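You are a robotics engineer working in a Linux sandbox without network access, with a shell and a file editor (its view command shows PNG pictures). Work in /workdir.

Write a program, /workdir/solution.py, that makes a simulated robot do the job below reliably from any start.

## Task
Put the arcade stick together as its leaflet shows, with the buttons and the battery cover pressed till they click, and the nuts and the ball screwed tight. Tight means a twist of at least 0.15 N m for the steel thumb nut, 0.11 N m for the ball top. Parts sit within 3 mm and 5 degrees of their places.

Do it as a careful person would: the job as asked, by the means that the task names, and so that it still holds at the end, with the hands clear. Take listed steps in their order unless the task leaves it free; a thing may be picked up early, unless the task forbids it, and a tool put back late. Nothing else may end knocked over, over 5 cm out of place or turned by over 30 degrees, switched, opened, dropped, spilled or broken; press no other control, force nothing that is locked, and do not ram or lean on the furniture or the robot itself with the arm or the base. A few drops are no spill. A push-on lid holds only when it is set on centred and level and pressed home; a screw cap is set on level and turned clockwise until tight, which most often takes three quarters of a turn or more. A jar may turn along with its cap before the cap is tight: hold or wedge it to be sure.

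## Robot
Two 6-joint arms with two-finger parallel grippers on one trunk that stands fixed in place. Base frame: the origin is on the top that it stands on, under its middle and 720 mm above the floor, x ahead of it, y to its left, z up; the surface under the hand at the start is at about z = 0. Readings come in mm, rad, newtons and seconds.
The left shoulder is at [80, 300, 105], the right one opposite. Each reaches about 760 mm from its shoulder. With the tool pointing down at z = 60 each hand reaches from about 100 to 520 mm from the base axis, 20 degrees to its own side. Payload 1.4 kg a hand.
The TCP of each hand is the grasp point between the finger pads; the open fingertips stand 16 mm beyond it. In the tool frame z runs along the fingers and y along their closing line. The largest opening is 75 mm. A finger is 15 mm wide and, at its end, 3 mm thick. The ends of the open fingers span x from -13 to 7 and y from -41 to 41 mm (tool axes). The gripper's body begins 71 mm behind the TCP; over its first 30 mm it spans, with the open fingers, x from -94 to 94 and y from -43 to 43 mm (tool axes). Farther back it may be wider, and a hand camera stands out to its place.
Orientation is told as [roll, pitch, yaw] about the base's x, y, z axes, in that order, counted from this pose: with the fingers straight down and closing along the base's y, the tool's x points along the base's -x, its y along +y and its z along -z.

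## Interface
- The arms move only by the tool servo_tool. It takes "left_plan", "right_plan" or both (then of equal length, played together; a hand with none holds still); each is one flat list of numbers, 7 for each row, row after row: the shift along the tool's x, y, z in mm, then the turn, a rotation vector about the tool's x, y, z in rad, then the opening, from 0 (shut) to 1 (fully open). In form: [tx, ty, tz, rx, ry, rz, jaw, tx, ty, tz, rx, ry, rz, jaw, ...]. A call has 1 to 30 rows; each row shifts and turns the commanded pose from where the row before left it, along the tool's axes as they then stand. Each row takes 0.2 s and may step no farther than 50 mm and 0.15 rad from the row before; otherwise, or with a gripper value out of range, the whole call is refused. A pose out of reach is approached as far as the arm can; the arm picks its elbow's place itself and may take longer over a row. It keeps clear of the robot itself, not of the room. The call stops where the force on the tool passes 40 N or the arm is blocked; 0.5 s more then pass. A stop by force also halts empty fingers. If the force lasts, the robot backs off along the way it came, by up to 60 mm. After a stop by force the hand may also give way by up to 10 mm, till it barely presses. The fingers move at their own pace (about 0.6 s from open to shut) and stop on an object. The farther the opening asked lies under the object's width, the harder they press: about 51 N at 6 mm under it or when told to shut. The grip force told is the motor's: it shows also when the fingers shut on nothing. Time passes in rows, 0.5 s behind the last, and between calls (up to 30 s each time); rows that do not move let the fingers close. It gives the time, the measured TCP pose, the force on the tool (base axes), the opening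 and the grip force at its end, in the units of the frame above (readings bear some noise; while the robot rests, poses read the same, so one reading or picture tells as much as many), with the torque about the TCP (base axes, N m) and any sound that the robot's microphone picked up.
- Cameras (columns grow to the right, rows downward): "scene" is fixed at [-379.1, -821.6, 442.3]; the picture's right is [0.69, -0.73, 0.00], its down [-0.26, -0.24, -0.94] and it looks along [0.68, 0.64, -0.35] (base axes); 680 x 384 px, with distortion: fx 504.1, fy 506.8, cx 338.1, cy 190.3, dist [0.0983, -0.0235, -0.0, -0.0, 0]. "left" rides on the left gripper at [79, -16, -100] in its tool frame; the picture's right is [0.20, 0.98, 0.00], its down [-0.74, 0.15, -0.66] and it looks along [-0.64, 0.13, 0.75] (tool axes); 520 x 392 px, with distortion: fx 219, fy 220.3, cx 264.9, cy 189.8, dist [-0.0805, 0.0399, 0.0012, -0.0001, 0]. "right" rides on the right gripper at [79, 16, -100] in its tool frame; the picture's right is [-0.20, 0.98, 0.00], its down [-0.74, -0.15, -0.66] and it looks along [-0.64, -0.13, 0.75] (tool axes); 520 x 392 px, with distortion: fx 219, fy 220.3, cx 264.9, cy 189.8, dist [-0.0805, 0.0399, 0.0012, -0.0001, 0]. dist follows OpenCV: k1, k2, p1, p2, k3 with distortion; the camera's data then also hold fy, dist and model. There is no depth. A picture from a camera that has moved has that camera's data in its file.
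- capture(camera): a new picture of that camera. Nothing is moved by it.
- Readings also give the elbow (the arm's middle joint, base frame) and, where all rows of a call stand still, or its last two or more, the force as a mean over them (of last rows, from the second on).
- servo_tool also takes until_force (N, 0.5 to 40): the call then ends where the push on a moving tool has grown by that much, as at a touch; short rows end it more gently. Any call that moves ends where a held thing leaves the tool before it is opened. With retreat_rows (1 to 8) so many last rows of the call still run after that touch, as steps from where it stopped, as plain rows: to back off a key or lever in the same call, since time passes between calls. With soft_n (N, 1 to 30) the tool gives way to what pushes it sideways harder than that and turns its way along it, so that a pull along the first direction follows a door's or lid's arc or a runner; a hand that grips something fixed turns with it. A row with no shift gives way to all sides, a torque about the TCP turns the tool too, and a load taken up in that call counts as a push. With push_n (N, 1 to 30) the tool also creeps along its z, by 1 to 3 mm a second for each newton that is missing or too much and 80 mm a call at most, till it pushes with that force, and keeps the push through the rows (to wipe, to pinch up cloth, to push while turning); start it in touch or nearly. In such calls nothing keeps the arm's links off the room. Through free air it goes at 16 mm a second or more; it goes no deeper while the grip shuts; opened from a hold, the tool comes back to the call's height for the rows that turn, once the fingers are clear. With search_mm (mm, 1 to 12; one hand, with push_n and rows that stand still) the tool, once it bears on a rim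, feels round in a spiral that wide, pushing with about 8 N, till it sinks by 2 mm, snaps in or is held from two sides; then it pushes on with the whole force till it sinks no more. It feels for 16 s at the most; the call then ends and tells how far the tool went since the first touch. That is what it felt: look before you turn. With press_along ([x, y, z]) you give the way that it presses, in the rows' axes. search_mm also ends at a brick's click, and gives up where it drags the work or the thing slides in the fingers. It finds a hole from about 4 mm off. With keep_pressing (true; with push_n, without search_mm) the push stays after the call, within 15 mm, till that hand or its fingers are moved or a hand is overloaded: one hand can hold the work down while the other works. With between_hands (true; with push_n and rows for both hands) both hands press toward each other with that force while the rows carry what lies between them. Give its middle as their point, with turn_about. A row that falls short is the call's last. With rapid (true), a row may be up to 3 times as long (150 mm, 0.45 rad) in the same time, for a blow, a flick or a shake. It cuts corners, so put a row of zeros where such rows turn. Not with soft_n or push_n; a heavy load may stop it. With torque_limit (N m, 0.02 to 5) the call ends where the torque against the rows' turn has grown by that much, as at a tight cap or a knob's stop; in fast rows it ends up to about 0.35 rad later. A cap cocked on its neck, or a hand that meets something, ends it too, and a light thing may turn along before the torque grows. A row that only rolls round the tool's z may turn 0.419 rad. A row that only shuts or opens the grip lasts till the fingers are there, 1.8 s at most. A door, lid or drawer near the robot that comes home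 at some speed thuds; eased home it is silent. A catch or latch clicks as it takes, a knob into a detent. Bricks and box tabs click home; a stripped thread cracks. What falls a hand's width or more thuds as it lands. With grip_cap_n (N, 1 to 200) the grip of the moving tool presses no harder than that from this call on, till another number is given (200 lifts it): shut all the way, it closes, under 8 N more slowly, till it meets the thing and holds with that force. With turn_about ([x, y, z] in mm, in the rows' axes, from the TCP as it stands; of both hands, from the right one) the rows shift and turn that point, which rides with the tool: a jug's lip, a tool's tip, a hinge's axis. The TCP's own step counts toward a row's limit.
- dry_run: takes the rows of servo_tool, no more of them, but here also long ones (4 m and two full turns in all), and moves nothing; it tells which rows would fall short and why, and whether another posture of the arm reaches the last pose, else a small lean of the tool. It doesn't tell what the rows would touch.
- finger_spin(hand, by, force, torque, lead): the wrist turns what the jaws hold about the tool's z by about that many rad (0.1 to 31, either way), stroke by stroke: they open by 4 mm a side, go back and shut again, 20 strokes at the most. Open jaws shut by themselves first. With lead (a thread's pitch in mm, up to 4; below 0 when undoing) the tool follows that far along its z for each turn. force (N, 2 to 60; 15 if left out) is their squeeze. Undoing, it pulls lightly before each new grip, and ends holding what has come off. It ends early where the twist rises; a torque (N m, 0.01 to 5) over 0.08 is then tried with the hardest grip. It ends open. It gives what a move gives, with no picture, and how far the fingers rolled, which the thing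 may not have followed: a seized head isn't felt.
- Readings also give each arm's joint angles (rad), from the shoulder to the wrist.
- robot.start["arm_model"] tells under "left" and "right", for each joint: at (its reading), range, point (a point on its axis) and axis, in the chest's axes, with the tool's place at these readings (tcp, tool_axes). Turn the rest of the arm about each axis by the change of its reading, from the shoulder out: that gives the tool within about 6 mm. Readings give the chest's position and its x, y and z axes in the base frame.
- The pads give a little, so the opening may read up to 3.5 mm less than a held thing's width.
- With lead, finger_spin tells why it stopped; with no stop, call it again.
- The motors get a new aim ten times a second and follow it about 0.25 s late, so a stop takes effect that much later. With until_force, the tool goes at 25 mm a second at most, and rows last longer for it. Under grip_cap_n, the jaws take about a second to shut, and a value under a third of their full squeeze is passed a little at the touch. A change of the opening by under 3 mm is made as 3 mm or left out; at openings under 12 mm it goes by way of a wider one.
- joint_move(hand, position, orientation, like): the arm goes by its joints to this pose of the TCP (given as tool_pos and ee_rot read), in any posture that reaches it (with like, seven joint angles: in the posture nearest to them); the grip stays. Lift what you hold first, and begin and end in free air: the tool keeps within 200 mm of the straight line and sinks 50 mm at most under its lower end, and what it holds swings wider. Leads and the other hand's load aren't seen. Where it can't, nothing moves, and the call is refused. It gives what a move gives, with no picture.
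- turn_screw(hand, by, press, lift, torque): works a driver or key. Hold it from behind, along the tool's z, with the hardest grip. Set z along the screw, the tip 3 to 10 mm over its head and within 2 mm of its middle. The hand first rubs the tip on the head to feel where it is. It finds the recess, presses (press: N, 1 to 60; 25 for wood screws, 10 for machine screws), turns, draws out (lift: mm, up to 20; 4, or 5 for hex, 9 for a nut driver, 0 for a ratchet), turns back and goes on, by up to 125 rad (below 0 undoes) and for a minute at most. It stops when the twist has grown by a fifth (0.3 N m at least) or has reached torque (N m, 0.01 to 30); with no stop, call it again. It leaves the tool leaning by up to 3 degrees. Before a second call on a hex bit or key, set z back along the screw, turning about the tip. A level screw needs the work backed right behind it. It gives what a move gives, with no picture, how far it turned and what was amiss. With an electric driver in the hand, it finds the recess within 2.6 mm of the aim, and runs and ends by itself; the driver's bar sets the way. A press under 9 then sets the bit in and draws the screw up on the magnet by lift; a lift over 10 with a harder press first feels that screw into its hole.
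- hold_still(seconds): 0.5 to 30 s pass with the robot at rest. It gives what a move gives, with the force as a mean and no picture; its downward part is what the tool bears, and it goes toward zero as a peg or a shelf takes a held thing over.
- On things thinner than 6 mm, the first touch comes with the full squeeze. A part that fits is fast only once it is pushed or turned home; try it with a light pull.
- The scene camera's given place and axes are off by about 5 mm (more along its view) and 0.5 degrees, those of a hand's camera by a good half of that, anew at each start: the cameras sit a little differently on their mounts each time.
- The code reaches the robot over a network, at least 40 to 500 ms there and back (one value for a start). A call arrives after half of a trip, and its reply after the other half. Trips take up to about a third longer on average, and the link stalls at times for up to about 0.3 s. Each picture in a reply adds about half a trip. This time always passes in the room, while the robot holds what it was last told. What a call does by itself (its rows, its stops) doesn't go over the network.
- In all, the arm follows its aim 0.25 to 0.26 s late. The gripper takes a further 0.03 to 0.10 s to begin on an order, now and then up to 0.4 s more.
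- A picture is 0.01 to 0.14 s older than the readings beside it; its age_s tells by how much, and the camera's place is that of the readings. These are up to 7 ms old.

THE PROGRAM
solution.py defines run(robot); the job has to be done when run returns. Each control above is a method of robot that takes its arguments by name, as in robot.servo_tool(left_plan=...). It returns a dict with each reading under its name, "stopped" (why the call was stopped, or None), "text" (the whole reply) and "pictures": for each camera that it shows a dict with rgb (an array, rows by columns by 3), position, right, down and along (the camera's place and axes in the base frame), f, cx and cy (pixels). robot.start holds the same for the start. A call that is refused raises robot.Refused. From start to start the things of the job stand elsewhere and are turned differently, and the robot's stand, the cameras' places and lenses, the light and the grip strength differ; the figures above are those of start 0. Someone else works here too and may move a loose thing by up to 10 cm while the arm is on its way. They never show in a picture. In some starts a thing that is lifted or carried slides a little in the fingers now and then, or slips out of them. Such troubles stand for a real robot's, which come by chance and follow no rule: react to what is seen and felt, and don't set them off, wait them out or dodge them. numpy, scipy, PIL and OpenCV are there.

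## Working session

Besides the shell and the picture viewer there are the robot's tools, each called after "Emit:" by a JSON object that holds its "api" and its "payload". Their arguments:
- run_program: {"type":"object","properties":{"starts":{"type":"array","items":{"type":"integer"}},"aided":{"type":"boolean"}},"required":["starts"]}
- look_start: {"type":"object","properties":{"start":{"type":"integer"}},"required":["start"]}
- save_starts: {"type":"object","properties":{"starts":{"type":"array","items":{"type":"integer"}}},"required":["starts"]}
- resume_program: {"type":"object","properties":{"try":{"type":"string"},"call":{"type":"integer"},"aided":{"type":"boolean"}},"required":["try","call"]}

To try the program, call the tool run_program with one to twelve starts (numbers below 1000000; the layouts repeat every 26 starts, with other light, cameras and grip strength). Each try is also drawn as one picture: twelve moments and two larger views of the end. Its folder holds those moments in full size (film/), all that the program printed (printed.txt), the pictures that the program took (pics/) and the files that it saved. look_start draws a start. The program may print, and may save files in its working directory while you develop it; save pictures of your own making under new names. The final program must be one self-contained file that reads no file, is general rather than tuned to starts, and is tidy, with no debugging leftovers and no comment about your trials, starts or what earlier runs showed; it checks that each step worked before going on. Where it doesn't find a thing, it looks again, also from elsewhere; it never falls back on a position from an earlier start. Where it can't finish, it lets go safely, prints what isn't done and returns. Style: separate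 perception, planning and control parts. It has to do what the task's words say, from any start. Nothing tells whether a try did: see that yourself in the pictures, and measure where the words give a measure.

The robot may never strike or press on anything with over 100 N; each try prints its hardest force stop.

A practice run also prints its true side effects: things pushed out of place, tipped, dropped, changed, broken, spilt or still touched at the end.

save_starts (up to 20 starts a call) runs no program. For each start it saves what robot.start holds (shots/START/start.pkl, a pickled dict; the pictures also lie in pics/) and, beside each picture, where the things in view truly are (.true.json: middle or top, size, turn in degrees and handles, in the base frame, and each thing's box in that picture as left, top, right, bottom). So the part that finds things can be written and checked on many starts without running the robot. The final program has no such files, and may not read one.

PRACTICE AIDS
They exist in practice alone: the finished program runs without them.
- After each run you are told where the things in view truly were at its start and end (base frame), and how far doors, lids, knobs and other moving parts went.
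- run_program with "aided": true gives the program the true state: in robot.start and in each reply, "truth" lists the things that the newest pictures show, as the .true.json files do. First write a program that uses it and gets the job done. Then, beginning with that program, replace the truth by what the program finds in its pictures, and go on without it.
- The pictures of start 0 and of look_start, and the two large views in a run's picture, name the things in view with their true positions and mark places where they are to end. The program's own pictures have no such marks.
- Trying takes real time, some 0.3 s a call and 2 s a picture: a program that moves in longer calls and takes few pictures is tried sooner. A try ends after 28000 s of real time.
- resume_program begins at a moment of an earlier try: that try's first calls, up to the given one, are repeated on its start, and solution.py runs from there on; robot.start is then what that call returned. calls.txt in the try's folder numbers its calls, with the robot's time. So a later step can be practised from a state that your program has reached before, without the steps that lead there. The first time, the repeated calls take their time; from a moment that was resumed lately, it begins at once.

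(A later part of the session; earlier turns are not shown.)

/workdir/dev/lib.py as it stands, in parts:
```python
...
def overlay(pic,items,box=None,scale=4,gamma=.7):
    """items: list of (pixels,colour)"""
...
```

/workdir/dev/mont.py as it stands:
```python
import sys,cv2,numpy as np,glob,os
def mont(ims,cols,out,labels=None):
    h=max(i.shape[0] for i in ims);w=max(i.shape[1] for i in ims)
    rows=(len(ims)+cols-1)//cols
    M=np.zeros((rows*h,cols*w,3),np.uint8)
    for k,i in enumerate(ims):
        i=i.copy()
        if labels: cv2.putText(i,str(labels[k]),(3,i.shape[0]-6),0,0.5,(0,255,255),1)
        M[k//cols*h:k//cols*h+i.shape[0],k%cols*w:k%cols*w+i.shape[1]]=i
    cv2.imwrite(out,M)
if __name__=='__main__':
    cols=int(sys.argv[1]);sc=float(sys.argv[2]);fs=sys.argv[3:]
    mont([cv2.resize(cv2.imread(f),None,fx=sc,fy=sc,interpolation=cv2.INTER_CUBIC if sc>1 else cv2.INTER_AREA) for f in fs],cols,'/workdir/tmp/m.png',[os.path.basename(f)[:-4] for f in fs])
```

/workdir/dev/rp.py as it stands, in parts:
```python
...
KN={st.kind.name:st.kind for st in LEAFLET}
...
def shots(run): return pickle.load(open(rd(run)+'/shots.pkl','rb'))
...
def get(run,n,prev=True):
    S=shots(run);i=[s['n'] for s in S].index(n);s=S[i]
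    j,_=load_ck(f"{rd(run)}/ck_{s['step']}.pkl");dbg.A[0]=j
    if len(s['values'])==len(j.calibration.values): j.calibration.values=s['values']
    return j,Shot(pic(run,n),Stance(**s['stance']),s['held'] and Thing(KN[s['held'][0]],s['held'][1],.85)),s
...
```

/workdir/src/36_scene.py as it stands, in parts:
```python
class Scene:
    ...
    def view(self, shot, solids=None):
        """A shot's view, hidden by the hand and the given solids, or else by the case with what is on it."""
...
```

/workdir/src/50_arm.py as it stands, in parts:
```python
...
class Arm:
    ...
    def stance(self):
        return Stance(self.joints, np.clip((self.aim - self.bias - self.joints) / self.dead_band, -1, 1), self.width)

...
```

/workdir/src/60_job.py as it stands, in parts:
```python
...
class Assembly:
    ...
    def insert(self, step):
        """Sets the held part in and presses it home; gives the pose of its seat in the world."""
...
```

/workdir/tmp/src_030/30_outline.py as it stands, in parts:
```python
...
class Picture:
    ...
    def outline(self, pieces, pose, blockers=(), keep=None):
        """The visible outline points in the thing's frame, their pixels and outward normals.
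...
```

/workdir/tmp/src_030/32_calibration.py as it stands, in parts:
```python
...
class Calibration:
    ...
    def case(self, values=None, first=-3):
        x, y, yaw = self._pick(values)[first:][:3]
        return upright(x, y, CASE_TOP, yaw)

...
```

```bash
cd /workdir && awk '/=== 1 /,/=== 2 /' runs/035_start27/debug.txt | grep -v may_pass | cut -c1-300 | head -90; awk '/=== 15 /,0' runs/035_start33/debug.txt | cut -c1-300 | head -40
```

```text
=== 1 battery cover t 112.8
CHECKPOINT ck_1 call 71
    #72 t114 n1 tcp [ 347.5 -198.1   81.1] y87 F [-0.8 -0.3 -0.8] Mz -0.01 w 49.4 g 0.1  
    #86 t119 n1 tcp [ 347.9 -198.3   81.5] y87 F [-0.6 -0.4 -1.1] Mz -0.03 w 55.6 g 0.0  
    #94 t121 n1 tcp [ 348.  -198.3   81.7] y87 F [ 1.3 -0.5 -0.8] Mz -0.02 w 49.4 g 0.0  
    #96 t122 n1 tcp [ 348.  -198.2   81.6] y87 F [ 0.7  0.6 -0.7] Mz -0.02 w 55.6 g 0.1  
    #100 t124 n1 tcp [ 348.  -198.3   82. ] y87 F [0.8 1.8 0.2] Mz 0.02 w 49.4 g 0.0  
    #102 t126 n1 tcp [ 348.1 -198.1   82.1] y87 F [ 0.9  1.2 -0.7] Mz 0.01 w 55.6 g 0.1  
    #105 t127 n1 tcp [ 348.2 -198.3   82.3] y87 F [ 1.5 -0.1  0. ] Mz -0.04 w 49.4 g 0.0  
    #109 t128 n1 tcp [ 347.8 -198.6   82.8] y87 F [ 0.   0.1 -0.9] Mz 0.0 w 55.6 g 0.1  
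    #112 t130 n1 tcp [ 347.9 -198.5   82.9] y87 F [ 0.7  0.2 -0.3] Mz -0.03 w 49.4 g 0.1  
    #114 t131 n1 tcp [ 347.9 -198.5   82.9] y87 F [ 0.1  0.  -0.5] Mz -0.04 w 55.6 g 0.0  
    #120 t134 n1 tcp [ 347.9 -198.5   83. ] y87 F [ 0.6  1.1 -0.2] Mz 0.01 w 49.4 g 0.1  
    #122 t135 n1 tcp [ 347.9 -198.5   83. ] y87 F [-0.2  1.3 -0.3] Mz 0.03 w 55.6 g 0.0  
    #130 t137 n1 tcp [ 348.  -198.4   83.2] y87 F [0.9 0.7 0.2] Mz -0.01 w 49.4 g 0.1  
    #132 t138 n1 tcp [ 348.  -198.4   83.2] y87 F [1.4 1.3 0. ] Mz 0.03 w 63.5 g 0.0  
    #134 t140 n1 tcp [ 348.  -198.2   83.3] y87 F [ 1.1  0.3 -1.2] Mz 0.03 w 54.5 g 0.0  
    #139 t142 n1 tcp [ 347.9 -198.3   83.3] y87 F [ 0.7  1.  -1.3] Mz -0.02 w 63.5 g 0.1  
    #142 t144 n1 tcp [ 347.9 -198.3   83.5] y87 F [ 0.3  0.5 -0.6] Mz 0.0 w 54.5 g 0.0  
    #144 t145 n1 tcp [ 347.9 -198.3   83.5] y87 F [ 1.   0.8 -0.7] Mz 0.01 w 63.5 g 0.1  
  TROUBLE the hand finds no way to a place
    #147 t150 n1 tcp [ 348.1 -198.6   83.8] y87 F [ 0.7  1.1 -0.8] Mz -0.02 w 0.0 g 28.7  
  DRAG [ 152. -288.] [ 0. 70.] roll -48 tilt 0
    #149 t157 n30 tcp [ 150.6 -289.    41.1] y-40 F [-0.7  0.4  1.3] Mz -0.03 w 0.0 g 27.8  
  shot #150
  stock 15 / 15 battery cover d [-0.5  0.3];
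    #151 t163 n26 tcp [ 155.5 -221.2   26.4] y-40 F [ 0.1 -2.   4.8] Mz 0.02 w 0.0 g 28.2  
    #152 t165 n4 tcp [ 157.7 -222.1   58.3] y-39 F [ 1.6 -1.8 -1.9] Mz 0.06 w 0.0 g 28.1  
    #153 t168 n15 tcp [ 256.9 -265.3  154. ] y10 F [-1.1  0.3 -1. ] Mz 0.0 w 0.0 g 28.4  
  shot #154
  case [ 0.33 -0.23  0.12  0.    0.01  0.11] places 1
  stock 15 / 15 NEW battery cover [516. -47.] 0.68;
  grasp at [516. -47.] roll -37 lean 40 clear -4 strain 0.0 r 516 foot inf skew 15 off [-0. -1.] AWKWARD
    #155 t173 n12 tcp [507.7 -50.1 152.5] y-7 F [ 0.9 -0.3  0.7] Mz 0.03 w 74.5 g 0.0  
  shot #156
  stock 15 / 15 battery cover d [0. 0.];
  grasp at [516. -47.] roll -37 lean 40 clear -4 strain 0.0 r 516 foot inf skew 15 off [-0. -1.] AWKWARD
    #157 t175 n6 tcp [519.  -33.4  91.9] y-8 F [-6.5  0.4 14.4] Mz -0.03 w 74.5 g 0.0  
  shot #158
  stock 15 / 15 NEW battery cover [ 466. -140.] 0.79; LOST battery cover;
  grasp at [ 466. -140.] roll 109 lean -16 clear -2 strain 0.0 r 436 foot inf skew 15 off [-1.  0.] AWKWARD
    #159 t182 n23 tcp [ 462.5 -143.3  111.5] y131 F [-0.8 -0.4  0.4] Mz 0.01 w 56.7 g 0.0  
  shot #160
  stock 15 / 15 battery cover d [0. 0.];
  grasp at [ 466. -140.] roll 109 lean -16 clear -2 strain 0.0 r 436 foot inf skew 15 off [-1.  0.] AWKWARD
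    #161 t184 n7 tcp [ 460.3 -142.3   41.8] y132 F [1.7 3.1 9.6] Mz -0.09 w 56.7 g 0.0  
  shot #162
  stock 15 / 15 NEW battery cover [ 487. -234.] 0.79; LOST battery cover; joystick unit d [-5.5 -4.3];
  TROUBLE the hand finds no way to a place
  DRAG [ 487. -234.] [-55.53 -42.61] roll -118 tilt 16
    #164 t198 n40 tcp [ 483.5 -235.2   44.3] y-110 F [-1.5  0.9  3.1] Mz -0.06 w 0.0 g 0.1  
  shot #165
  stock 15 / 15 battery cover d [6.5 3.5];
  TROUBLE the hand finds no way to a place
  DRAG [ 494. -231.] [-55.53 -42.61] roll -119 tilt 16
    #166 t204 n9 tcp [ 494.5 -236.9   47.3] y-110 F [-1.7 -2.   8.8] Mz 0.03 w 0.0 g 0.0  
  shot #167
  stock 15 / 15 battery cover d [0. 0.];
    #168 t210 n27 tcp [ 443.1 -271.5   13.6] y-110 F [3.2 0.8 1.3] Mz -0.02 w 0.0 g 0.0  
    #169 t212 n4 tcp [ 439.9 -270.6   29.5] y-110 F [ 0.2  0.2 -1.2] Mz 0.0 w 0.3 g 0.0  
    #170 t217 n22 tcp [ 380.7 -235.5  153.4] y11 F [-0.7  0.1 -1.2] Mz -0.02 w 0.3 g 0.0  
  shot #171
  case [ 0.37  0.19 -0.23  0.01 -0.04  0.04] places 1
  stock 15 / 15 NEW battery cover [ 507. -218.] 0.91;
  TROUBLE the hand finds no way to a place
  TROUBLE the hand finds no way to a place
  TROUBLE the hand finds no way to a place
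  TROUBLE the hand finds no way to a place
  TROUBLE the hand finds no way to a place
  TROUBLE the hand finds no way to a place
  TROUBLE the hand finds no way to a place
  TROUBLE the hand finds no way to a place
  TROUBLE the hand finds no way to a place
  TROUBLE the hand finds no way to a place
  TROUBLE the hand finds no way to a place
  TROUBLE the hand finds no way to a place
  TROUBLE the battery cover could not be set in
  GAVEUP the battery cover could not be set in
=== 2 white button t 216.9
=== 15 ball top t 1142.9
CHECKPOINT ck_15 call 653
  TROUBLE the hand finds no way to a place
  TROUBLE the hand finds no way to a place
  TROUBLE the hand finds no way to a place
  TROUBLE the hand finds no way to a place
  TROUBLE the hand finds no way to a place
  TROUBLE the hand finds no way to a place
  TROUBLE the hand finds no way to a place
  TROUBLE the hand finds no way to a place
  TROUBLE the hand finds no way to a place
  TROUBLE the hand finds no way to a place
  TROUBLE the hand finds no way to a place
  TROUBLE the hand finds no way to a place
  TROUBLE the ball top could not be set in
  GAVEUP the ball top could not be set in
    #654 t1171 n11 tcp [ 285.2 -380.4  169.5] y0 F [0.7 0.7 0.1] Mz -0.01 w 35.7 g 0.0  
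```

```bash
cd /workdir && cat dev/rp.py; ls runs/035_start36 runs/035_start36/film; ls runs/035_start36/pics | tail -30; cat runs/035_start36/calls.txt | sed -n 305,318p | cut -c1-200
```

```text
"""replay helpers"""
from dbg import *
import dbg
dbg.F[0]=open('/dev/null','w')
KN={st.kind.name:st.kind for st in LEAFLET}
def rd(run): return glob.glob(f'/workdir/runs/{run}')[0]
def shots(run): return pickle.load(open(rd(run)+'/shots.pkl','rb'))
def pic(run,n):
    N=[s['n'] for s in shots(run)];P=sorted((f[:-4] for f in glob.glob(f'{rd(run)}/pics/*_right.png')),key=lambda f:int(os.path.basename(f).split('_')[0]))
    f=P[len(P)-len(N)+N.index(n)];d=json.load(open(f+'.json'));d['rgb']=cv2.imread(f+'.png')[:,:,::-1].copy();return Picture(d)
def get(run,n,prev=True):
    S=shots(run);i=[s['n'] for s in S].index(n);s=S[i]
    j,_=load_ck(f"{rd(run)}/ck_{s['step']}.pkl");dbg.A[0]=j
    if len(s['values'])==len(j.calibration.values): j.calibration.values=s['values']
    return j,Shot(pic(run,n),Stance(**s['stance']),s['held'] and Thing(KN[s['held'][0]],s['held'][1],.85)),s
def draw(sh,items,scale=2,box=(0,0,520,392)): return overlay(sh.picture,items,box,scale)
runs/035_start36:
calls.txt
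ck_0.pkl
ck_1.pkl
ck_10.pkl
ck_2.pkl
ck_3.pkl
ck_4.pkl
ck_5.pkl
ck_6.pkl
ck_7.pkl
ck_8.pkl
ck_9.pkl
debug.txt
film
film.png
pics
printed.txt
shots.pkl
solution.py

runs/035_start36/film:
00_0s.png
01_23s.png
02_50s.png
03_88s.png
04_114s.png
05_146s.png
06_185s.png
07_234s.png
08_291s.png
09_362s.png
10_458s.png
11_541s.png
353_right.json
353_right.png
355_right.json
355_right.png
357_right.json
357_right.png
359_right.json
359_right.png
361_right.json
361_right.png
363_right.json
363_right.png
366_right.json
366_right.png
368_right.json
368_right.png
370_right.json
370_right.png
372_right.json
372_right.png
374_right.json
374_right.png
375_scene.json
375_scene.png
376_right.json
376_right.png
378_right.json
378_right.png
380_right.json
380_right.png
305 465.7 s servo_tool
306 466.7 s servo_tool
307 467.7 s servo_tool
308 469.2 s servo_tool
309 469.6 s capture
310 471.2 s servo_tool
311 473.7 s servo_tool
312 474.0 s capture
313 474.5 s capture
314 476.7 s servo_tool
315 477.0 s capture
316 479.9 s servo_tool
317 480.3 s capture
318 485.9 s servo_tool
```

View /workdir/runs/035_start36/film.png

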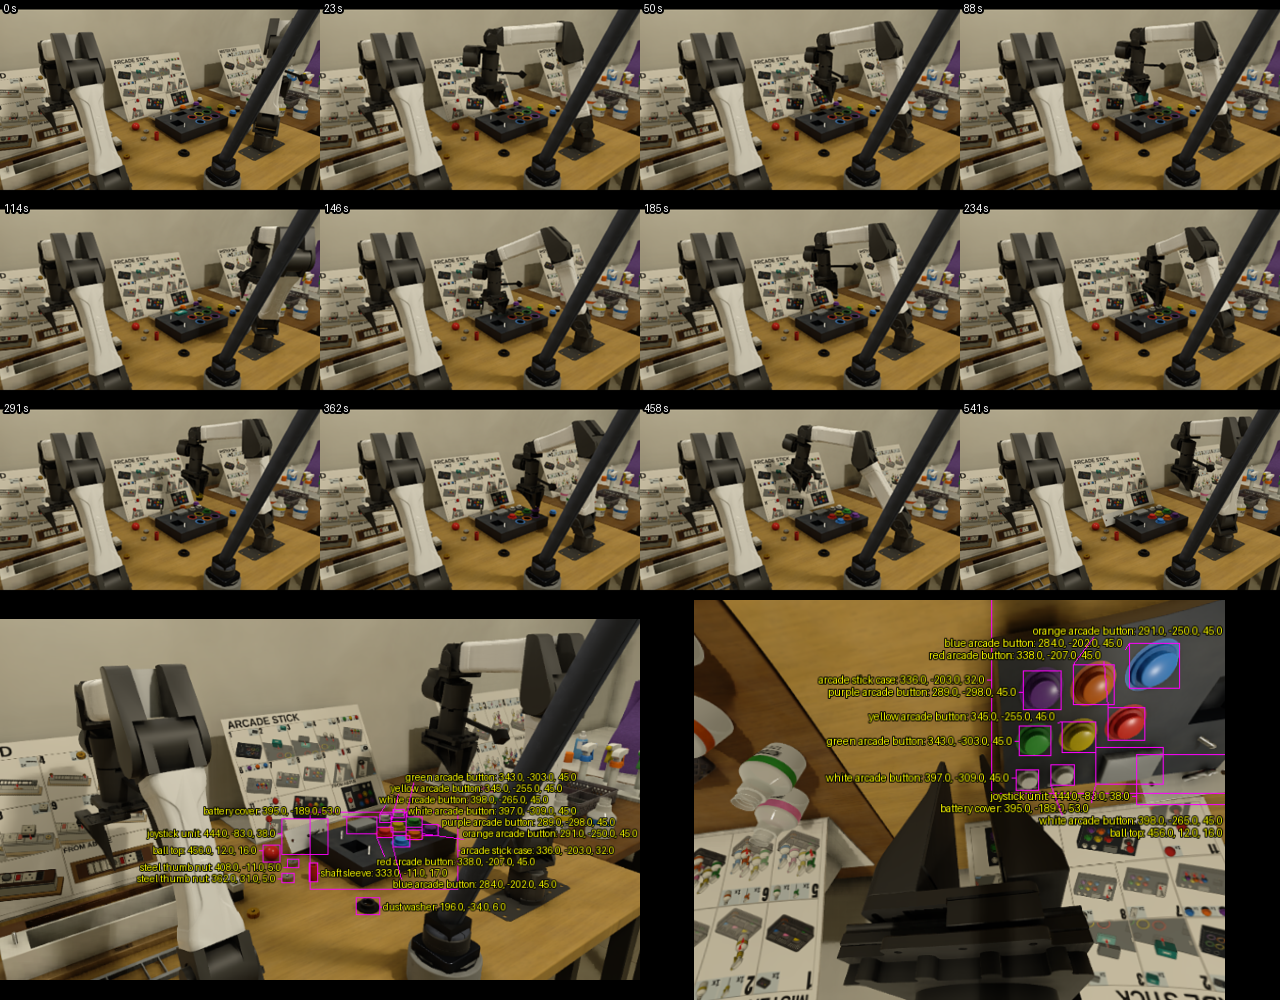

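```bash
cd /workdir && ls runs/035_start36/pics | grep png | tr '\n' ' '; cat runs/035_start36/printed.txt
```

```text
000_left.png 000_right.png 000_scene.png 004_right.png 006_right.png 009_right.png 011_right.png 013_right.png 016_right.png 018_right.png 021_right.png 023_right.png 026_right.png 029_right.png 031_right.png 034_right.png 036_right.png 039_right.png 041_right.png 043_right.png 046_right.png 049_right.png 051_right.png 056_right.png 060_right.png 062_right.png 081_right.png 084_right.png 089_right.png 093_right.png 095_right.png 103_right.png 119_right.png 121_right.png 129_right.png 134_right.png 136_right.png 149_right.png 151_right.png 155_right.png 159_right.png 161_right.png 174_right.png 176_right.png 184_right.png 187_right.png 189_right.png 203_right.png 205_right.png 212_right.png 216_right.png 218_right.png 233_right.png 235_right.png 239_right.png 243_right.png 245_right.png 257_right.png 259_right.png 265_right.png 268_right.png 271_right.png 283_right.png 286_right.png 297_right.png 300_right.png 303_right.png 314_right.png 316_right.png 321_right.png 324_right.png 326_right.png 340_right.png 342_right.png 349_right.png 352_scene.png 353_right.png 355_right.png 357_right.png 359_right.png 361_right.png 363_right.png 366_right.png 368_right.png 370_right.png 372_right.png 374_right.png 375_scene.png 376_right.png 378_right.png 380_right.png Trying again: the joystick unit slipped out of the fingers.
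Trying again: no joystick unit stands on the table.
Trying again: the arm was stopped (out of reach).
Trying again: the arm was stopped (out of reach).
Trying again: the arm was stopped (out of reach).
Trying again: the arm was stopped (out of reach).
GAVEUP the joystick unit could not be set in
Stopped: the joystick unit could not be set in. Not done: joystick unit, thumb nut, thumb nut, shaft sleeve, dust washer, ball top.
clock 540.6 calls 344
```

```bash
cd /workdir && python -c "
import cv2,numpy as np
P='runs/035_start36/pics/%s_right.png'
I=[cv2.imread(P%n) for n in ('342','349','353','355','366','368')]
cv2.imwrite('tmp/a.png',np.vstack([np.hstack(I[:3]),np.hstack(I[3:])]))"
```

```text
(no output)
```

View /workdir/tmp/a.png

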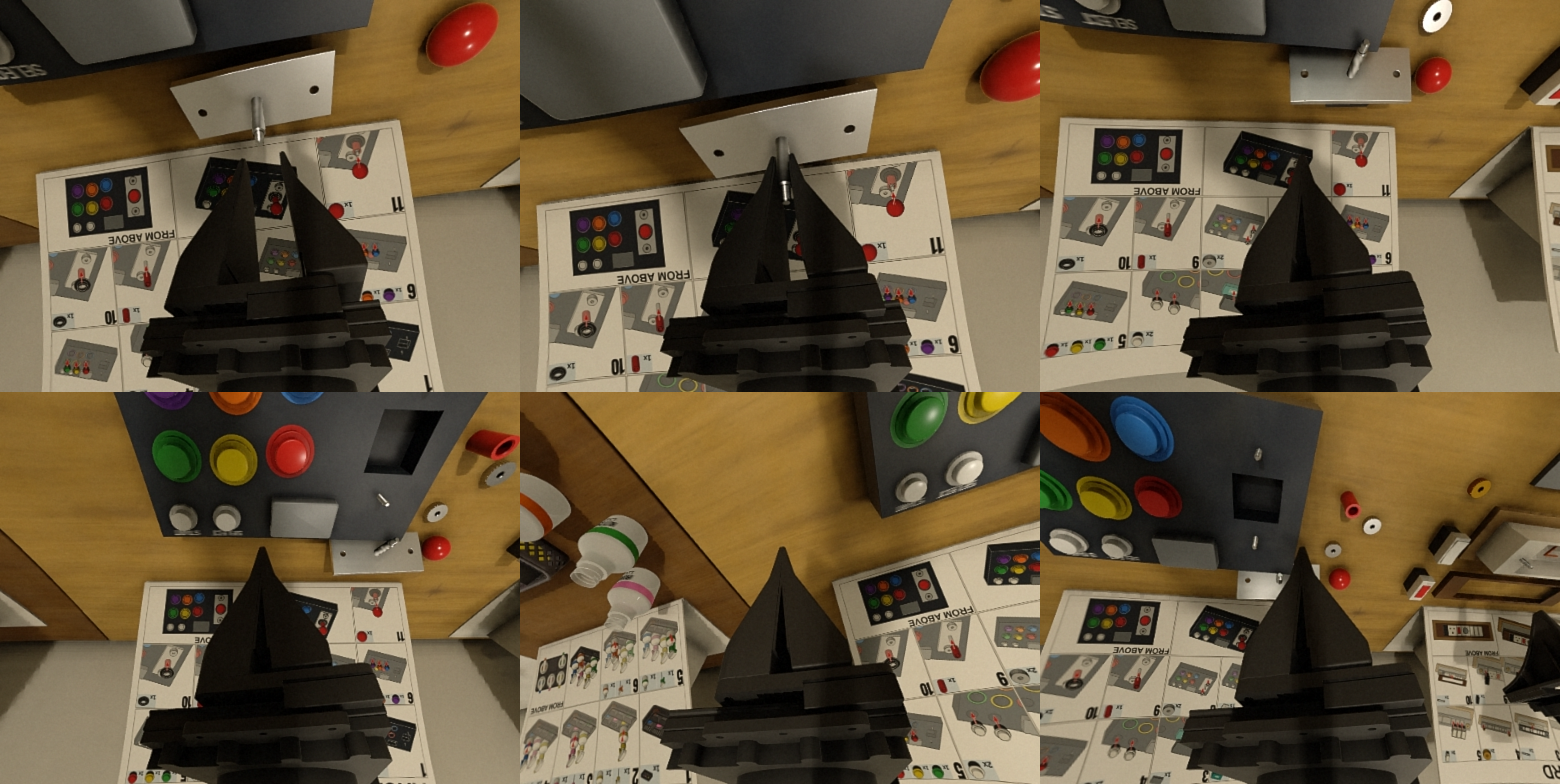

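```bash
cd /workdir && awk '/=== 12 /,/=== 15 /' runs/035_start33/debug.txt | grep -v '^    #' | cut -c1-300 | head -60; echo; awk '/=== 4 /,/=== 5 /' runs/035_start44/debug.txt | cut -c1-260 | head -60
```

```text
=== 12 thumb nut t 758.0
CHECKPOINT ck_12 call 476
  grasp at [469.  -7.] roll -6 lean 16 clear 16 strain 0.9 r 500 foot inf skew 0 off [0. 0.] 
  shot #478
  stock 4 / 4 thumb nut d [-0.8  1.3]; ball top d [-3.4  1.5];
  grasp at [468.  -6.] roll -6 lean 16 clear 17 strain 0.9 r 500 foot inf skew 0 off [0. 0.] 
  shot #480
  stock 2 / 4 NEW ball top [467. -94.] 0.66; LOST thumb nut; LOST shaft sleeve; LOST ball top;
  shot #482
  case [-1.39 -0.37 -0.09 -0.03  0.02  0.04] places 1
  stock 4 / 4 NEW thumb nut [469.  -6.] 0.95; NEW shaft sleeve [412. -10.] 0.97;
  grasp at [469.  -6.] roll -6 lean 16 clear 17 strain 1.0 r 501 foot inf skew 0 off [0. 0.] 
  shot #484
  stock 4 / 4 NEW thumb nut [483.   2.] 0.66; NEW ball top [704. -81.] 0.65; LOST ball top; LOST thumb nut;
  grasp at [483.   2.] roll 114 lean -16 clear 10 strain 1.0 r 519 foot inf skew 0 off [ 0. -0.] 
  shot #486
  stock 4 / 4 thumb nut d [0. 0.];
  grasp at [483.   2.] roll 114 lean -16 clear 9 strain 1.0 r 519 foot inf skew 0 off [ 0. -0.] 
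  shot #488
  stock 3 / 4 LOST thumb nut;
  shot #490
  case [-0.7   0.33  0.07 -0.01 -0.02  0.  ] places 1
  stock 4 / 4 NEW thumb nut [470.  -6.] 0.98;
  grasp at [470.  -6.] roll -6 lean 16 clear 16 strain 1.1 r 501 foot inf skew 0 off [0. 0.] 
  shot #492
  stock 4 / 4 thumb nut d [-1.3  0.1];
  grasp at [469.  -6.] roll -6 lean 16 clear 16 strain 0.9 r 500 foot inf skew 0 off [0. 0.] 
  shot #494
  stock 4 / 4 thumb nut d [-7.5 -4. ];
  grasp at [462. -10.] roll -6 lean 16 clear 17 strain 0.3 r 492 foot inf skew 0 off [0. 0.] 
  shot #496
  stock 4 / 4 thumb nut d [8.4 5.2];
  grasp at [470.  -5.] roll -6 lean 16 clear 17 strain 1.1 r 502 foot inf skew 0 off [0. 0.] 
  shot #498
  stock 4 / 4 thumb nut d [-0.2  1.4];
  grasp at [470.  -4.] roll -6 lean 16 clear 18 strain 1.2 r 502 foot inf skew 0 off [0. 0.] 
  shot #500
  stock 4 / 4 thumb nut d [-0.1 -1.1];
  settled 3.5 8.5
  settled 1.2 -0.8
  shot #510
  grasped [ 1.94 -0.08 14.88] axis [-15.7  -0.1] 0.93
  shot #513
  case [-0.31  1.23  0.45  0.    0.   -0.33] places 1
  held same
  shot #515
  case [ 0.88 -0.38 -0.83 -0.04  0.1  -0.18] places 1
  held same
  settled 0.9 -0.1
  feel_in True
CHECKPOINT ck_12s call 521
  stroke 203
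  settled 1.0 -0.1
  settled 1.1 -0.9
  settled 0.7 -0.8
  settled 1.2 0.4
  settled 0.2 -0.8
  settled 0.5 0.3
  settled 0.3 -0.7
  settled 0.3 0.6

=== 4 green button t 227.9
CHECKPOINT ck_4 call 195
  grasp at [ 424. -275.] roll -49 lean -0 clear 24 strain 0.0 r 365 foot inf skew 0 off [ 0. -0.] 
    #196 t231 n10 tcp [ 424.  -278.9  151.1] y-45 F [-3.9  1.  -2.4] Mz 0.0 w 38.5 g 0.1  
  shot #197
  stock 11 / 12 green button d [ 0.  -1.1];
  grasp at [ 424. -276.] roll -49 lean -0 clear 24 strain 0.0 r 365 foot inf skew 0 off [-0.  0.] 
    #198 t234 n6 tcp [ 423.1 -277.3   53.4] y-45 F [-0.5  0.   0.4] Mz -0.03 w 38.5 g 0.1  
  shot #199
  stock 11 / 12 green button d [0.  1.2];
    #200 t235 n2 tcp [ 423.1 -276.    46.3] y-45 F [0.2 0.8 1.5] Mz 0.0 w 38.5 g 0.1  
    #201 t236 n1 tcp [ 422.2 -275.6   41.6] y-45 F [-1.7 -1.1  0.2] Mz 0.02 w 38.5 g 0.0  
    #202 t237 n2 tcp [ 425.3 -275.4   44.9] y-45 F [-0.9 -0.2 -1. ] Mz 0.0 w 38.5 g 0.0  
  settled 1.2 0.6
    #203 t238 n2 tcp [ 426.5 -274.5   40.3] y-45 F [ 2.5 -0.6  1.7] Mz -0.03 w 38.2 g 0.1  
    #204 t239 n2 tcp [ 421.9 -275.2   35. ] y-45 F [ 0.  -0.9  3.2] Mz -0.04 w 38.2 g 0.2  
    #205 t240 n1 tcp [ 421.8 -274.7   35. ] y-45 F [-1.1 -0.2  0.5] Mz -0.06 w 38.2 g 0.0  
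    #206 t240 n1 tcp [ 421.9 -274.5   35.2] y-45 F [-1.6  0.1  1. ] Mz -0.05 w 38.2 g 0.0  
  settled 2.6 -0.1
    #207 t242 n1 tcp [ 422.3 -274.1   34.9] y-45 F [-3.  -0.9  0.2] Mz -0.01 w 24.2 g 35.3 {'grip_cap_n': 40.0} 
  shot #208
  grasped [-1.17 -0.22 34.98] axis [ 0.2 -0.3] 0.79
    #209 t243 n3 tcp [ 424.1 -274.5   45. ] y-45 F [-1.8 -1.1 -1.4] Mz 0.02 w 24.2 g 34.7  
  may_pass True #210 r 209 None
    #211 t246 n12 tcp [ 255.5 -313.3  149.4] y-3 F [0.9 0.  0.5] Mz -0.01 w 24.2 g 34.4 part [-3.3 -0.7 68.4]  
  shot #212
  case [ 0.34  0.08  0.03  0.01 -0.01  0.04] places 1
  held same
    #213 t248 n4 tcp [ 258.7 -315.9   95.1] y-3 F [-0.2 -0.5  0.4] Mz 0.01 w 24.2 g 34.9 part [-0.7  3.1 14.1]  
  shot #214
  case [ 0.67 -0.19 -0.08 -0.01 -0.04  0.07] places 1
  held SLID [ 2.63 -0.04 33.92] axis [-7.7 -0.4] 0.65
    #215 t249 n2 tcp [ 253.  -315.5   82. ] y-3 F [ 1.2 -0.3  0.9] Mz -0.04 w 24.2 g 34.8 part [-1. -2.  2.]  
    #216 t250 n1 tcp [ 251.9 -316.8   81.1] y-3 F [-1.   1.2 -1.2] Mz -0.03 w 24.2 g 34.6 part [ 0.4 -3.5  1.1]  
    #217 t251 n2 tcp [ 256.1 -319.    84.9] y-3 F [ 1.4 -0.6 -0.9] Mz 0.02 w 24.2 g 35.3 part [2.4 1.5 4.9]  
    #218 t252 n1 tcp [ 255.2 -318.6   84.6] y-3 F [0.4 0.  0.2] Mz -0.01 w 24.2 g 34.8 part [2.  0.5 4.6]  
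    #219 t252 n1 tcp [ 254.8 -318.    84.6] y-3 F [-0.3 -0.1  0.2] Mz -0.02 w 24.2 g 35.1 part [1.3 0.  4.6]  
  settled 0.7 0.6
    #220 t254 n4 tcp [ 255.1 -317.8   78.4] y-3 F [-1.5  0.8  9.6] Mz 0.02 w 24.2 g 34.8 part [ 1.1  0.4 -1.6]  
  feel_in False
    #221 t255 n1 tcp [ 252.1 -316.7   89.5] y-3 F [-0.8 -1.3 -1.6] Mz 0.04 w 24.2 g 34.9 part [ 0.3 -3.1  9.5]  
  shot #222
  case [-0.18  0.02  0.08 -0.01 -0.01  0.22] places 1
  held same
    #223 t256 n1 tcp [ 256.7 -316.9   86.7] y-3 F [-0.3 -0.1  0.6] Mz -0.01 w 24.2 g 34.5 part [0.2 2.1 6.7]  
    #224 t257 n2 tcp [ 254.8 -316.4   82.3] y-3 F [-1.2 -0.3 -0.2] Mz 0.02 w 24.2 g 34.8 part [-0.2 -0.5  2.3]  
  settled 0.7 -1.7
    #225 t258 n3 tcp [ 255.6 -315.7   78.6] y-3 F [-0.9  1.   7.3] Mz 0.08 w 24.2 g 34.7 part [-1.   0.9 -1.4]  
  feel_in False
    #226 t259 n1 tcp [ 254.5 -316.5   89.4] y-3 F [-0.6 -0.4 -2.7] Mz 0.01 w 24.2 g 34.9 part [-0.1 -0.6  9.5]  
  shot #227
  case [ 0.54  0.43 -0.02  0.01  0.   -0.02] places 1
  held same
    #228 t260 n1 tcp [ 257.1 -316.9   85.8] y-3 F [-1.5  0.7  1. ] Mz 0.02 w 24.2 g 35.1 part [0.2 2.5 5.9]  
    #229 t261 n2 tcp [ 254.8 -317.3   82.8] y-3 F [0.9 0.8 0.8] Mz -0.01 w 24.2 g 35.2 part [ 0.6 -0.3  2.8]  
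    #230 t262 n1 tcp [ 254.3 -319.    83.8] y-3 F [ 1.2 -0.6 -0.1] Mz 0.02 w 24.2 g 35.0 part [ 2.4 -0.5  3.9]  
    #231 t262 n1 tcp [ 255.8 -319.4   83.4] y-3 F [-0.8 -0.5 -1.1] Mz -0.03 w 24.2 g 35.2 part [2.7 1.  3.4]  
    #232 t263 n1 tcp [ 255.7 -319.3   83.6] y-3 F [ 0.4 -0.6  0. ] Mz 0.02 w 24.2 g 34.5 part [2.6 0.8 3.6]  
  settled 1.0 -0.4
    #233 t264 n4 tcp [ 255.5 -317.6   78.1] y-3 F [-0.7  1.3 10.7] Mz -0.03 w 24.2 g 35.0 part [ 0.7  0.8 -1.8]  
```

```bash
cd /workdir && cat dev/lib.py | head -60; cat tmp/v4.py
```

```text
import glob,pickle,json,sys,os
for _f in sorted(glob.glob('/workdir/src/*.py')):
    exec(compile(open(_f).read(),_f,'exec'),globals())
from mont import mont
np.set_printoptions(precision=2,suppress=True,linewidth=200)
def overlay(pic,items,box=None,scale=4,gamma=.7):
    """items: list of (pixels,colour)"""
    allp=np.vstack([i[0] for i in items]) if items else None
    if box is None:
        c=(allp.min(0)+allp.max(0))/2;h=max(np.ptp(allp,axis=0).max()/2+8,10);box=(c[0]-h,c[1]-h,c[0]+h,c[1]+h);scale=scale*75/(2*h)
    W=int((box[2]-box[0])*scale);H=int((box[3]-box[1])*scale)
    M=np.array([[scale,0,-box[0]*scale],[0,scale,-box[1]*scale]],float)
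    im=cv2.warpAffine((255*(pic.rgb[:,:,::-1]/255.)**gamma).astype(np.uint8),M,(W,H),flags=cv2.INTER_CUBIC)
    for p,col in items:
        for u in p@M[:,:2].T+M[:,2]: cv2.circle(im,(int(u[0]*16),int(u[1]*16)),16,col,-1,cv2.LINE_AA,4)
    return im
def truth_of(st):
    T={}
    for c in ('scene','left','right'):
        for t in json.load(open(f'/workdir/shots/{st%26}/pics/000_{c}.true.json'))['things']: T[(t['name'],tuple(t['centre']))]=t
    return list(T.values())
import sys;sys.path.insert(0,'/workdir/dev')
from rp import *
ims=[]
for run in sys.argv[1:]:
    S=shots(run);I=[i for i,s in enumerate(S) if s['step']==1 and s['held']]
    i0=I[0]
    for i in (i0-2,i0-1,i0+1):
        s=S[i];j,sh,_=get(run,s['n']);cal=j.calibration
        tool=cal.tool(sh.stance.joints,sh.stance.drive)
        if i==i0-2:
            s2=S[i0-1];pose=cal.tool(Stance(**s2['stance']).joints,Stance(**s2['stance']).drive)@S[i0]['held'][1]
        else: pose=tool@S[i0]['held'][1]
        v=j.scene.view(sh,());blk=[b for b in v.blockers if b[0] not in COVER.pieces]
        pts,px,n=sh.picture.outline(COVER.pieces,v.back@pose,blk)
        c=np.round((px.min(0)+px.max(0))/2);box=(c[0]-75,c[1]-55,c[0]+75,c[1]+55)
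        ims.append(overlay(sh.picture,[(px[::2],(0,255,0))],box,4))
cv2.imwrite('/workdir/tmp/o.png',np.vstack([np.hstack(ims[k:k+3]) for k in range(0,len(ims),3)]))
```

```bash
cd /workdir && cat > dev/hv.py <<'E'
"""in-hand overlays: python dev/hv.py run step [count]"""
import sys;sys.path.insert(0,'/workdir/dev')
from rp import *
ims=[]
def tile(run,n,held,txt):
    j,sh,_=get(run,n);cal=j.calibration;kind=KN[held[0]]
    tool=cal.tool(sh.stance.joints,sh.stance.drive);pose=tool@held[1]
    v=j.scene.view(sh,());blk=[b for b in v.blockers if b[0] not in kind.pieces]
    pts,px,n_=sh.picture.outline(kind.pieces,v.back@pose,blk)
    c=np.round((px.min(0)+px.max(0))/2);h=max(45,np.ptp(px,axis=0).max()/2+10);box=(c[0]-h,c[1]-h,c[0]+h,c[1]+h)
    im=overlay(sh.picture,[(px,(255,0,255))],box,380/2/h);im=cv2.resize(im,(380,380));cv2.putText(im,f'{run[4:]} {n} {txt}',(4,16),0,.5,(255,255,255));return im
for a in sys.argv[1:]:
    run,step=a.split(':');S=shots(run);I=[i for i,s in enumerate(S) if s['step']==int(step) and s['held']];i0=I[0]
    ims+= [tile(run,S[i0-1]['n'],S[i0]['held'],'grasped'),tile(run,S[i0]['n'],S[i0]['held'],''),tile(run,S[i0+1]['n'],S[i0+1]['held'],'before'),tile(run,S[i0+1]['n'],S[min(i0+2,I[-1])]['held'],'after')]
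cv2.imwrite('/workdir/tmp/o.png',np.vstack([np.hstack(ims[k:k+4]) for k in range(0,len(ims),4)]))
E
OMP_NUM_THREADS=1 python dev/hv.py 035_start44:4 035_start35:4 035_start44:1
```

```text
(no output)
```

View /workdir/tmp/o.png

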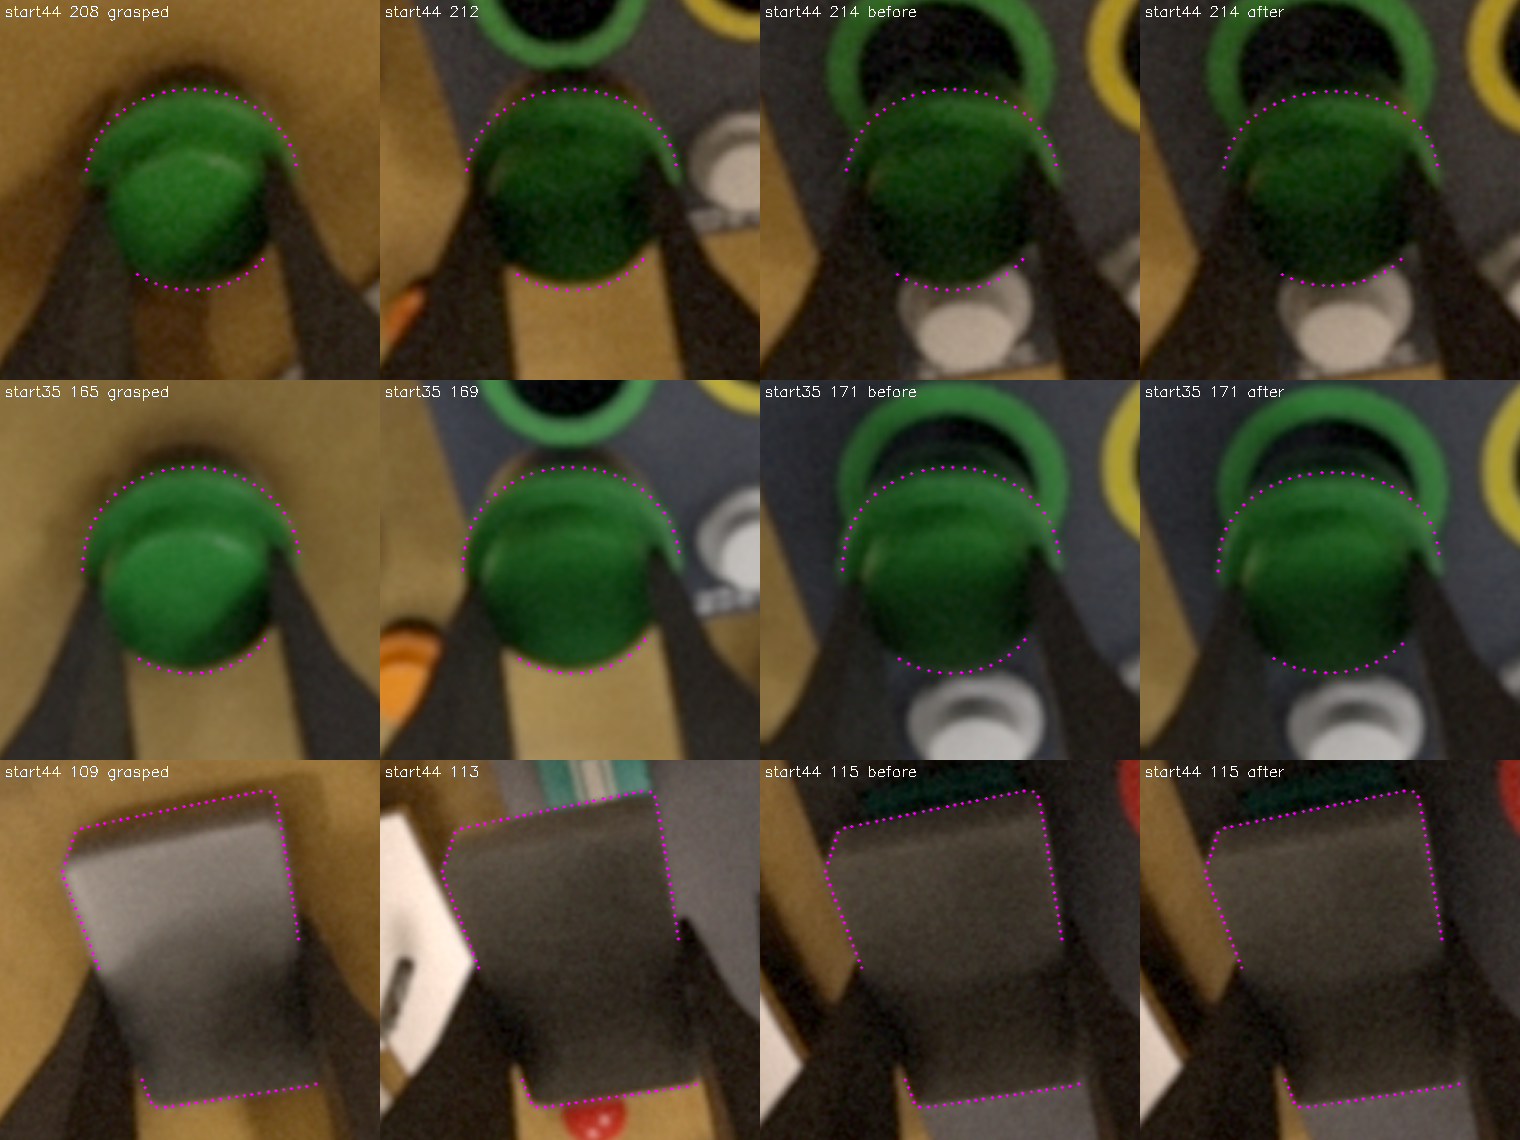

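```bash
cd /workdir && cat > dev/sv.py <<'E'
"""scene overlays: python dev/sv.py run n n n ..."""
import sys;sys.path.insert(0,'/workdir/dev')
from rp import *
run=sys.argv[1];ims=[]
for n in map(int,sys.argv[2:]):
    j,sh,s=get(run,n);v=j.scene.view(sh);items=[]
    for t in j.scene.loose:
        pts,px,_=sh.picture.outline(t.kind.pieces,v.back@t.pose,v.blockers)
        if len(px): items.append((px,(255,0,255)))
    pts,px,_=sh.picture.outline(CASE_MARKS,v.back@j.calibration.case(),j.scene.view(sh,()).blockers)
    if len(px): items.append((px,(0,255,0)))
    im=overlay(sh.picture,items,(0,0,520,392),1.5);cv2.putText(im,str(n),(4,16),0,.5,(255,255,255));ims.append(im)
while len(ims)%2: ims.append(0*ims[0])
cv2.imwrite('/workdir/tmp/o.png',np.vstack([np.hstack(ims[k:k+2]) for k in range(0,len(ims),2)]))
E
OMP_NUM_THREADS=1 python dev/sv.py 035_start33 478 480 484 494; awk '/=== 12 /,/=== 13 /' runs/035_start33/debug.txt | grep  '^    #' | cut -c1-200 | head -24
```

```text
    #477 t763 n19 tcp [462.2  -4.8 147.9] y30 F [-3.7 -3.4 -2.6] Mz 0.01 w 35.4 g 0.0  
    #479 t766 n6 tcp [463.8  -2.4  35.4] y30 F [5.8 3.8 1.2] Mz 0.04 w 35.4 g 0.1  
    #481 t770 n10 tcp [328.7 -76.4 156.3] y20 F [1.8 0.7 1.2] Mz 0.02 w 0.0 g 35.4  
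    #483 t773 n7 tcp [462.5  -4.7 153. ] y30 F [-5.1 -3.2 -3.3] Mz 0.0 w 34.9 g 0.1  
    #485 t778 n19 tcp [480.8   5.3 141.7] y149 F [-1.4 -1.1 -1.8] Mz -0.02 w 34.9 g 0.1  
    #487 t781 n7 tcp [480.3   7.8  25.1] y151 F [4.1 3.1 0.4] Mz -0.03 w 34.9 g 0.1  
    #489 t787 n24 tcp [321.6 -79.6 158.7] y21 F [1.8 0.9 0.2] Mz 0.04 w 0.0 g 39.2  
    #491 t791 n7 tcp [463.6  -6.1 163.3] y29 F [-6.1 -3.2 -3.5] Mz -0.03 w 34.9 g 0.1  
    #493 t793 n6 tcp [462.7  -7.5  30. ] y30 F [4.3 3.3 1.5] Mz -0.02 w 34.9 g 0.1  
    #495 t796 n6 tcp [456.1 -11.8 152.1] y30 F [-1.6 -0.7  0.3] Mz -0.03 w 34.9 g 0.1  
    #497 t798 n3 tcp [464.2  -4.5 149.6] y30 F [1.6 0.6 0.3] Mz 0.07 w 34.9 g 0.1  
    #499 t801 n6 tcp [465.9  -4.4  32.3] y30 F [5.4 4.4 1.3] Mz 0.0 w 34.9 g 0.1  
    #501 t802 n1 tcp [465.3  -6.3  22. ] y30 F [2.3 1.7 0.5] Mz 0.02 w 34.9 g 0.1  
    #502 t804 n2 tcp [468.   -4.2  28.2] y30 F [-4.4 -3.1 -2.3] Mz 0.01 w 34.9 g 0.0  
    #503 t805 n1 tcp [466.2  -5.   29.6] y30 F [1.4 0.7 0.4] Mz 0.08 w 34.9 g 0.2  
    #504 t806 n1 tcp [466.1  -5.8  24. ] y30 F [0.9 1.9 1. ] Mz 0.0 w 34.9 g 0.1  
    #505 t807 n2 tcp [468.3  -3.5  34.9] y30 F [-2.  -1.3 -1.3] Mz -0.02 w 34.9 g 0.1  
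    #506 t808 n4 tcp [465.8  -5.6  14.6] y30 F [-0.6 -0.5  0.7] Mz 0.04 w 34.9 g 0.2  
    #507 t809 n1 tcp [465.8  -4.6  17.1] y30 F [5.4 2.5 0.1] Mz 0.02 w 34.9 g 0.1  
    #508 t810 n1 tcp [466.3  -5.3  15.2] y30 F [2.6 1.1 1.4] Mz -0.01 w 34.9 g 0.0  
    #509 t812 n1 tcp [466.   -5.5  14.8] y30 F [2.6 1.8 0.2] Mz -0.02 w 21.8 g 39.1 {'grip_cap_n': 40.0} 
    #511 t814 n3 tcp [466.9  -4.5  33.5] y30 F [-2.2 -1.7 -1.5] Mz -0.01 w 21.8 g 39.6  
    #512 t817 n12 tcp [ 325.7 -138.4  152.3] y24 F [2.  1.4 0.2] Mz -0.01 w 21.8 g 39.5 part [-0.5  1.2 91.5]  
    #514 t819 n4 tcp [ 324.6 -139.8   90.4] y24 F [-0.4 -0.6  1. ] Mz 0.02 w 21.8 g 39.4 part [ 1.2  0.2 29.6]  
```

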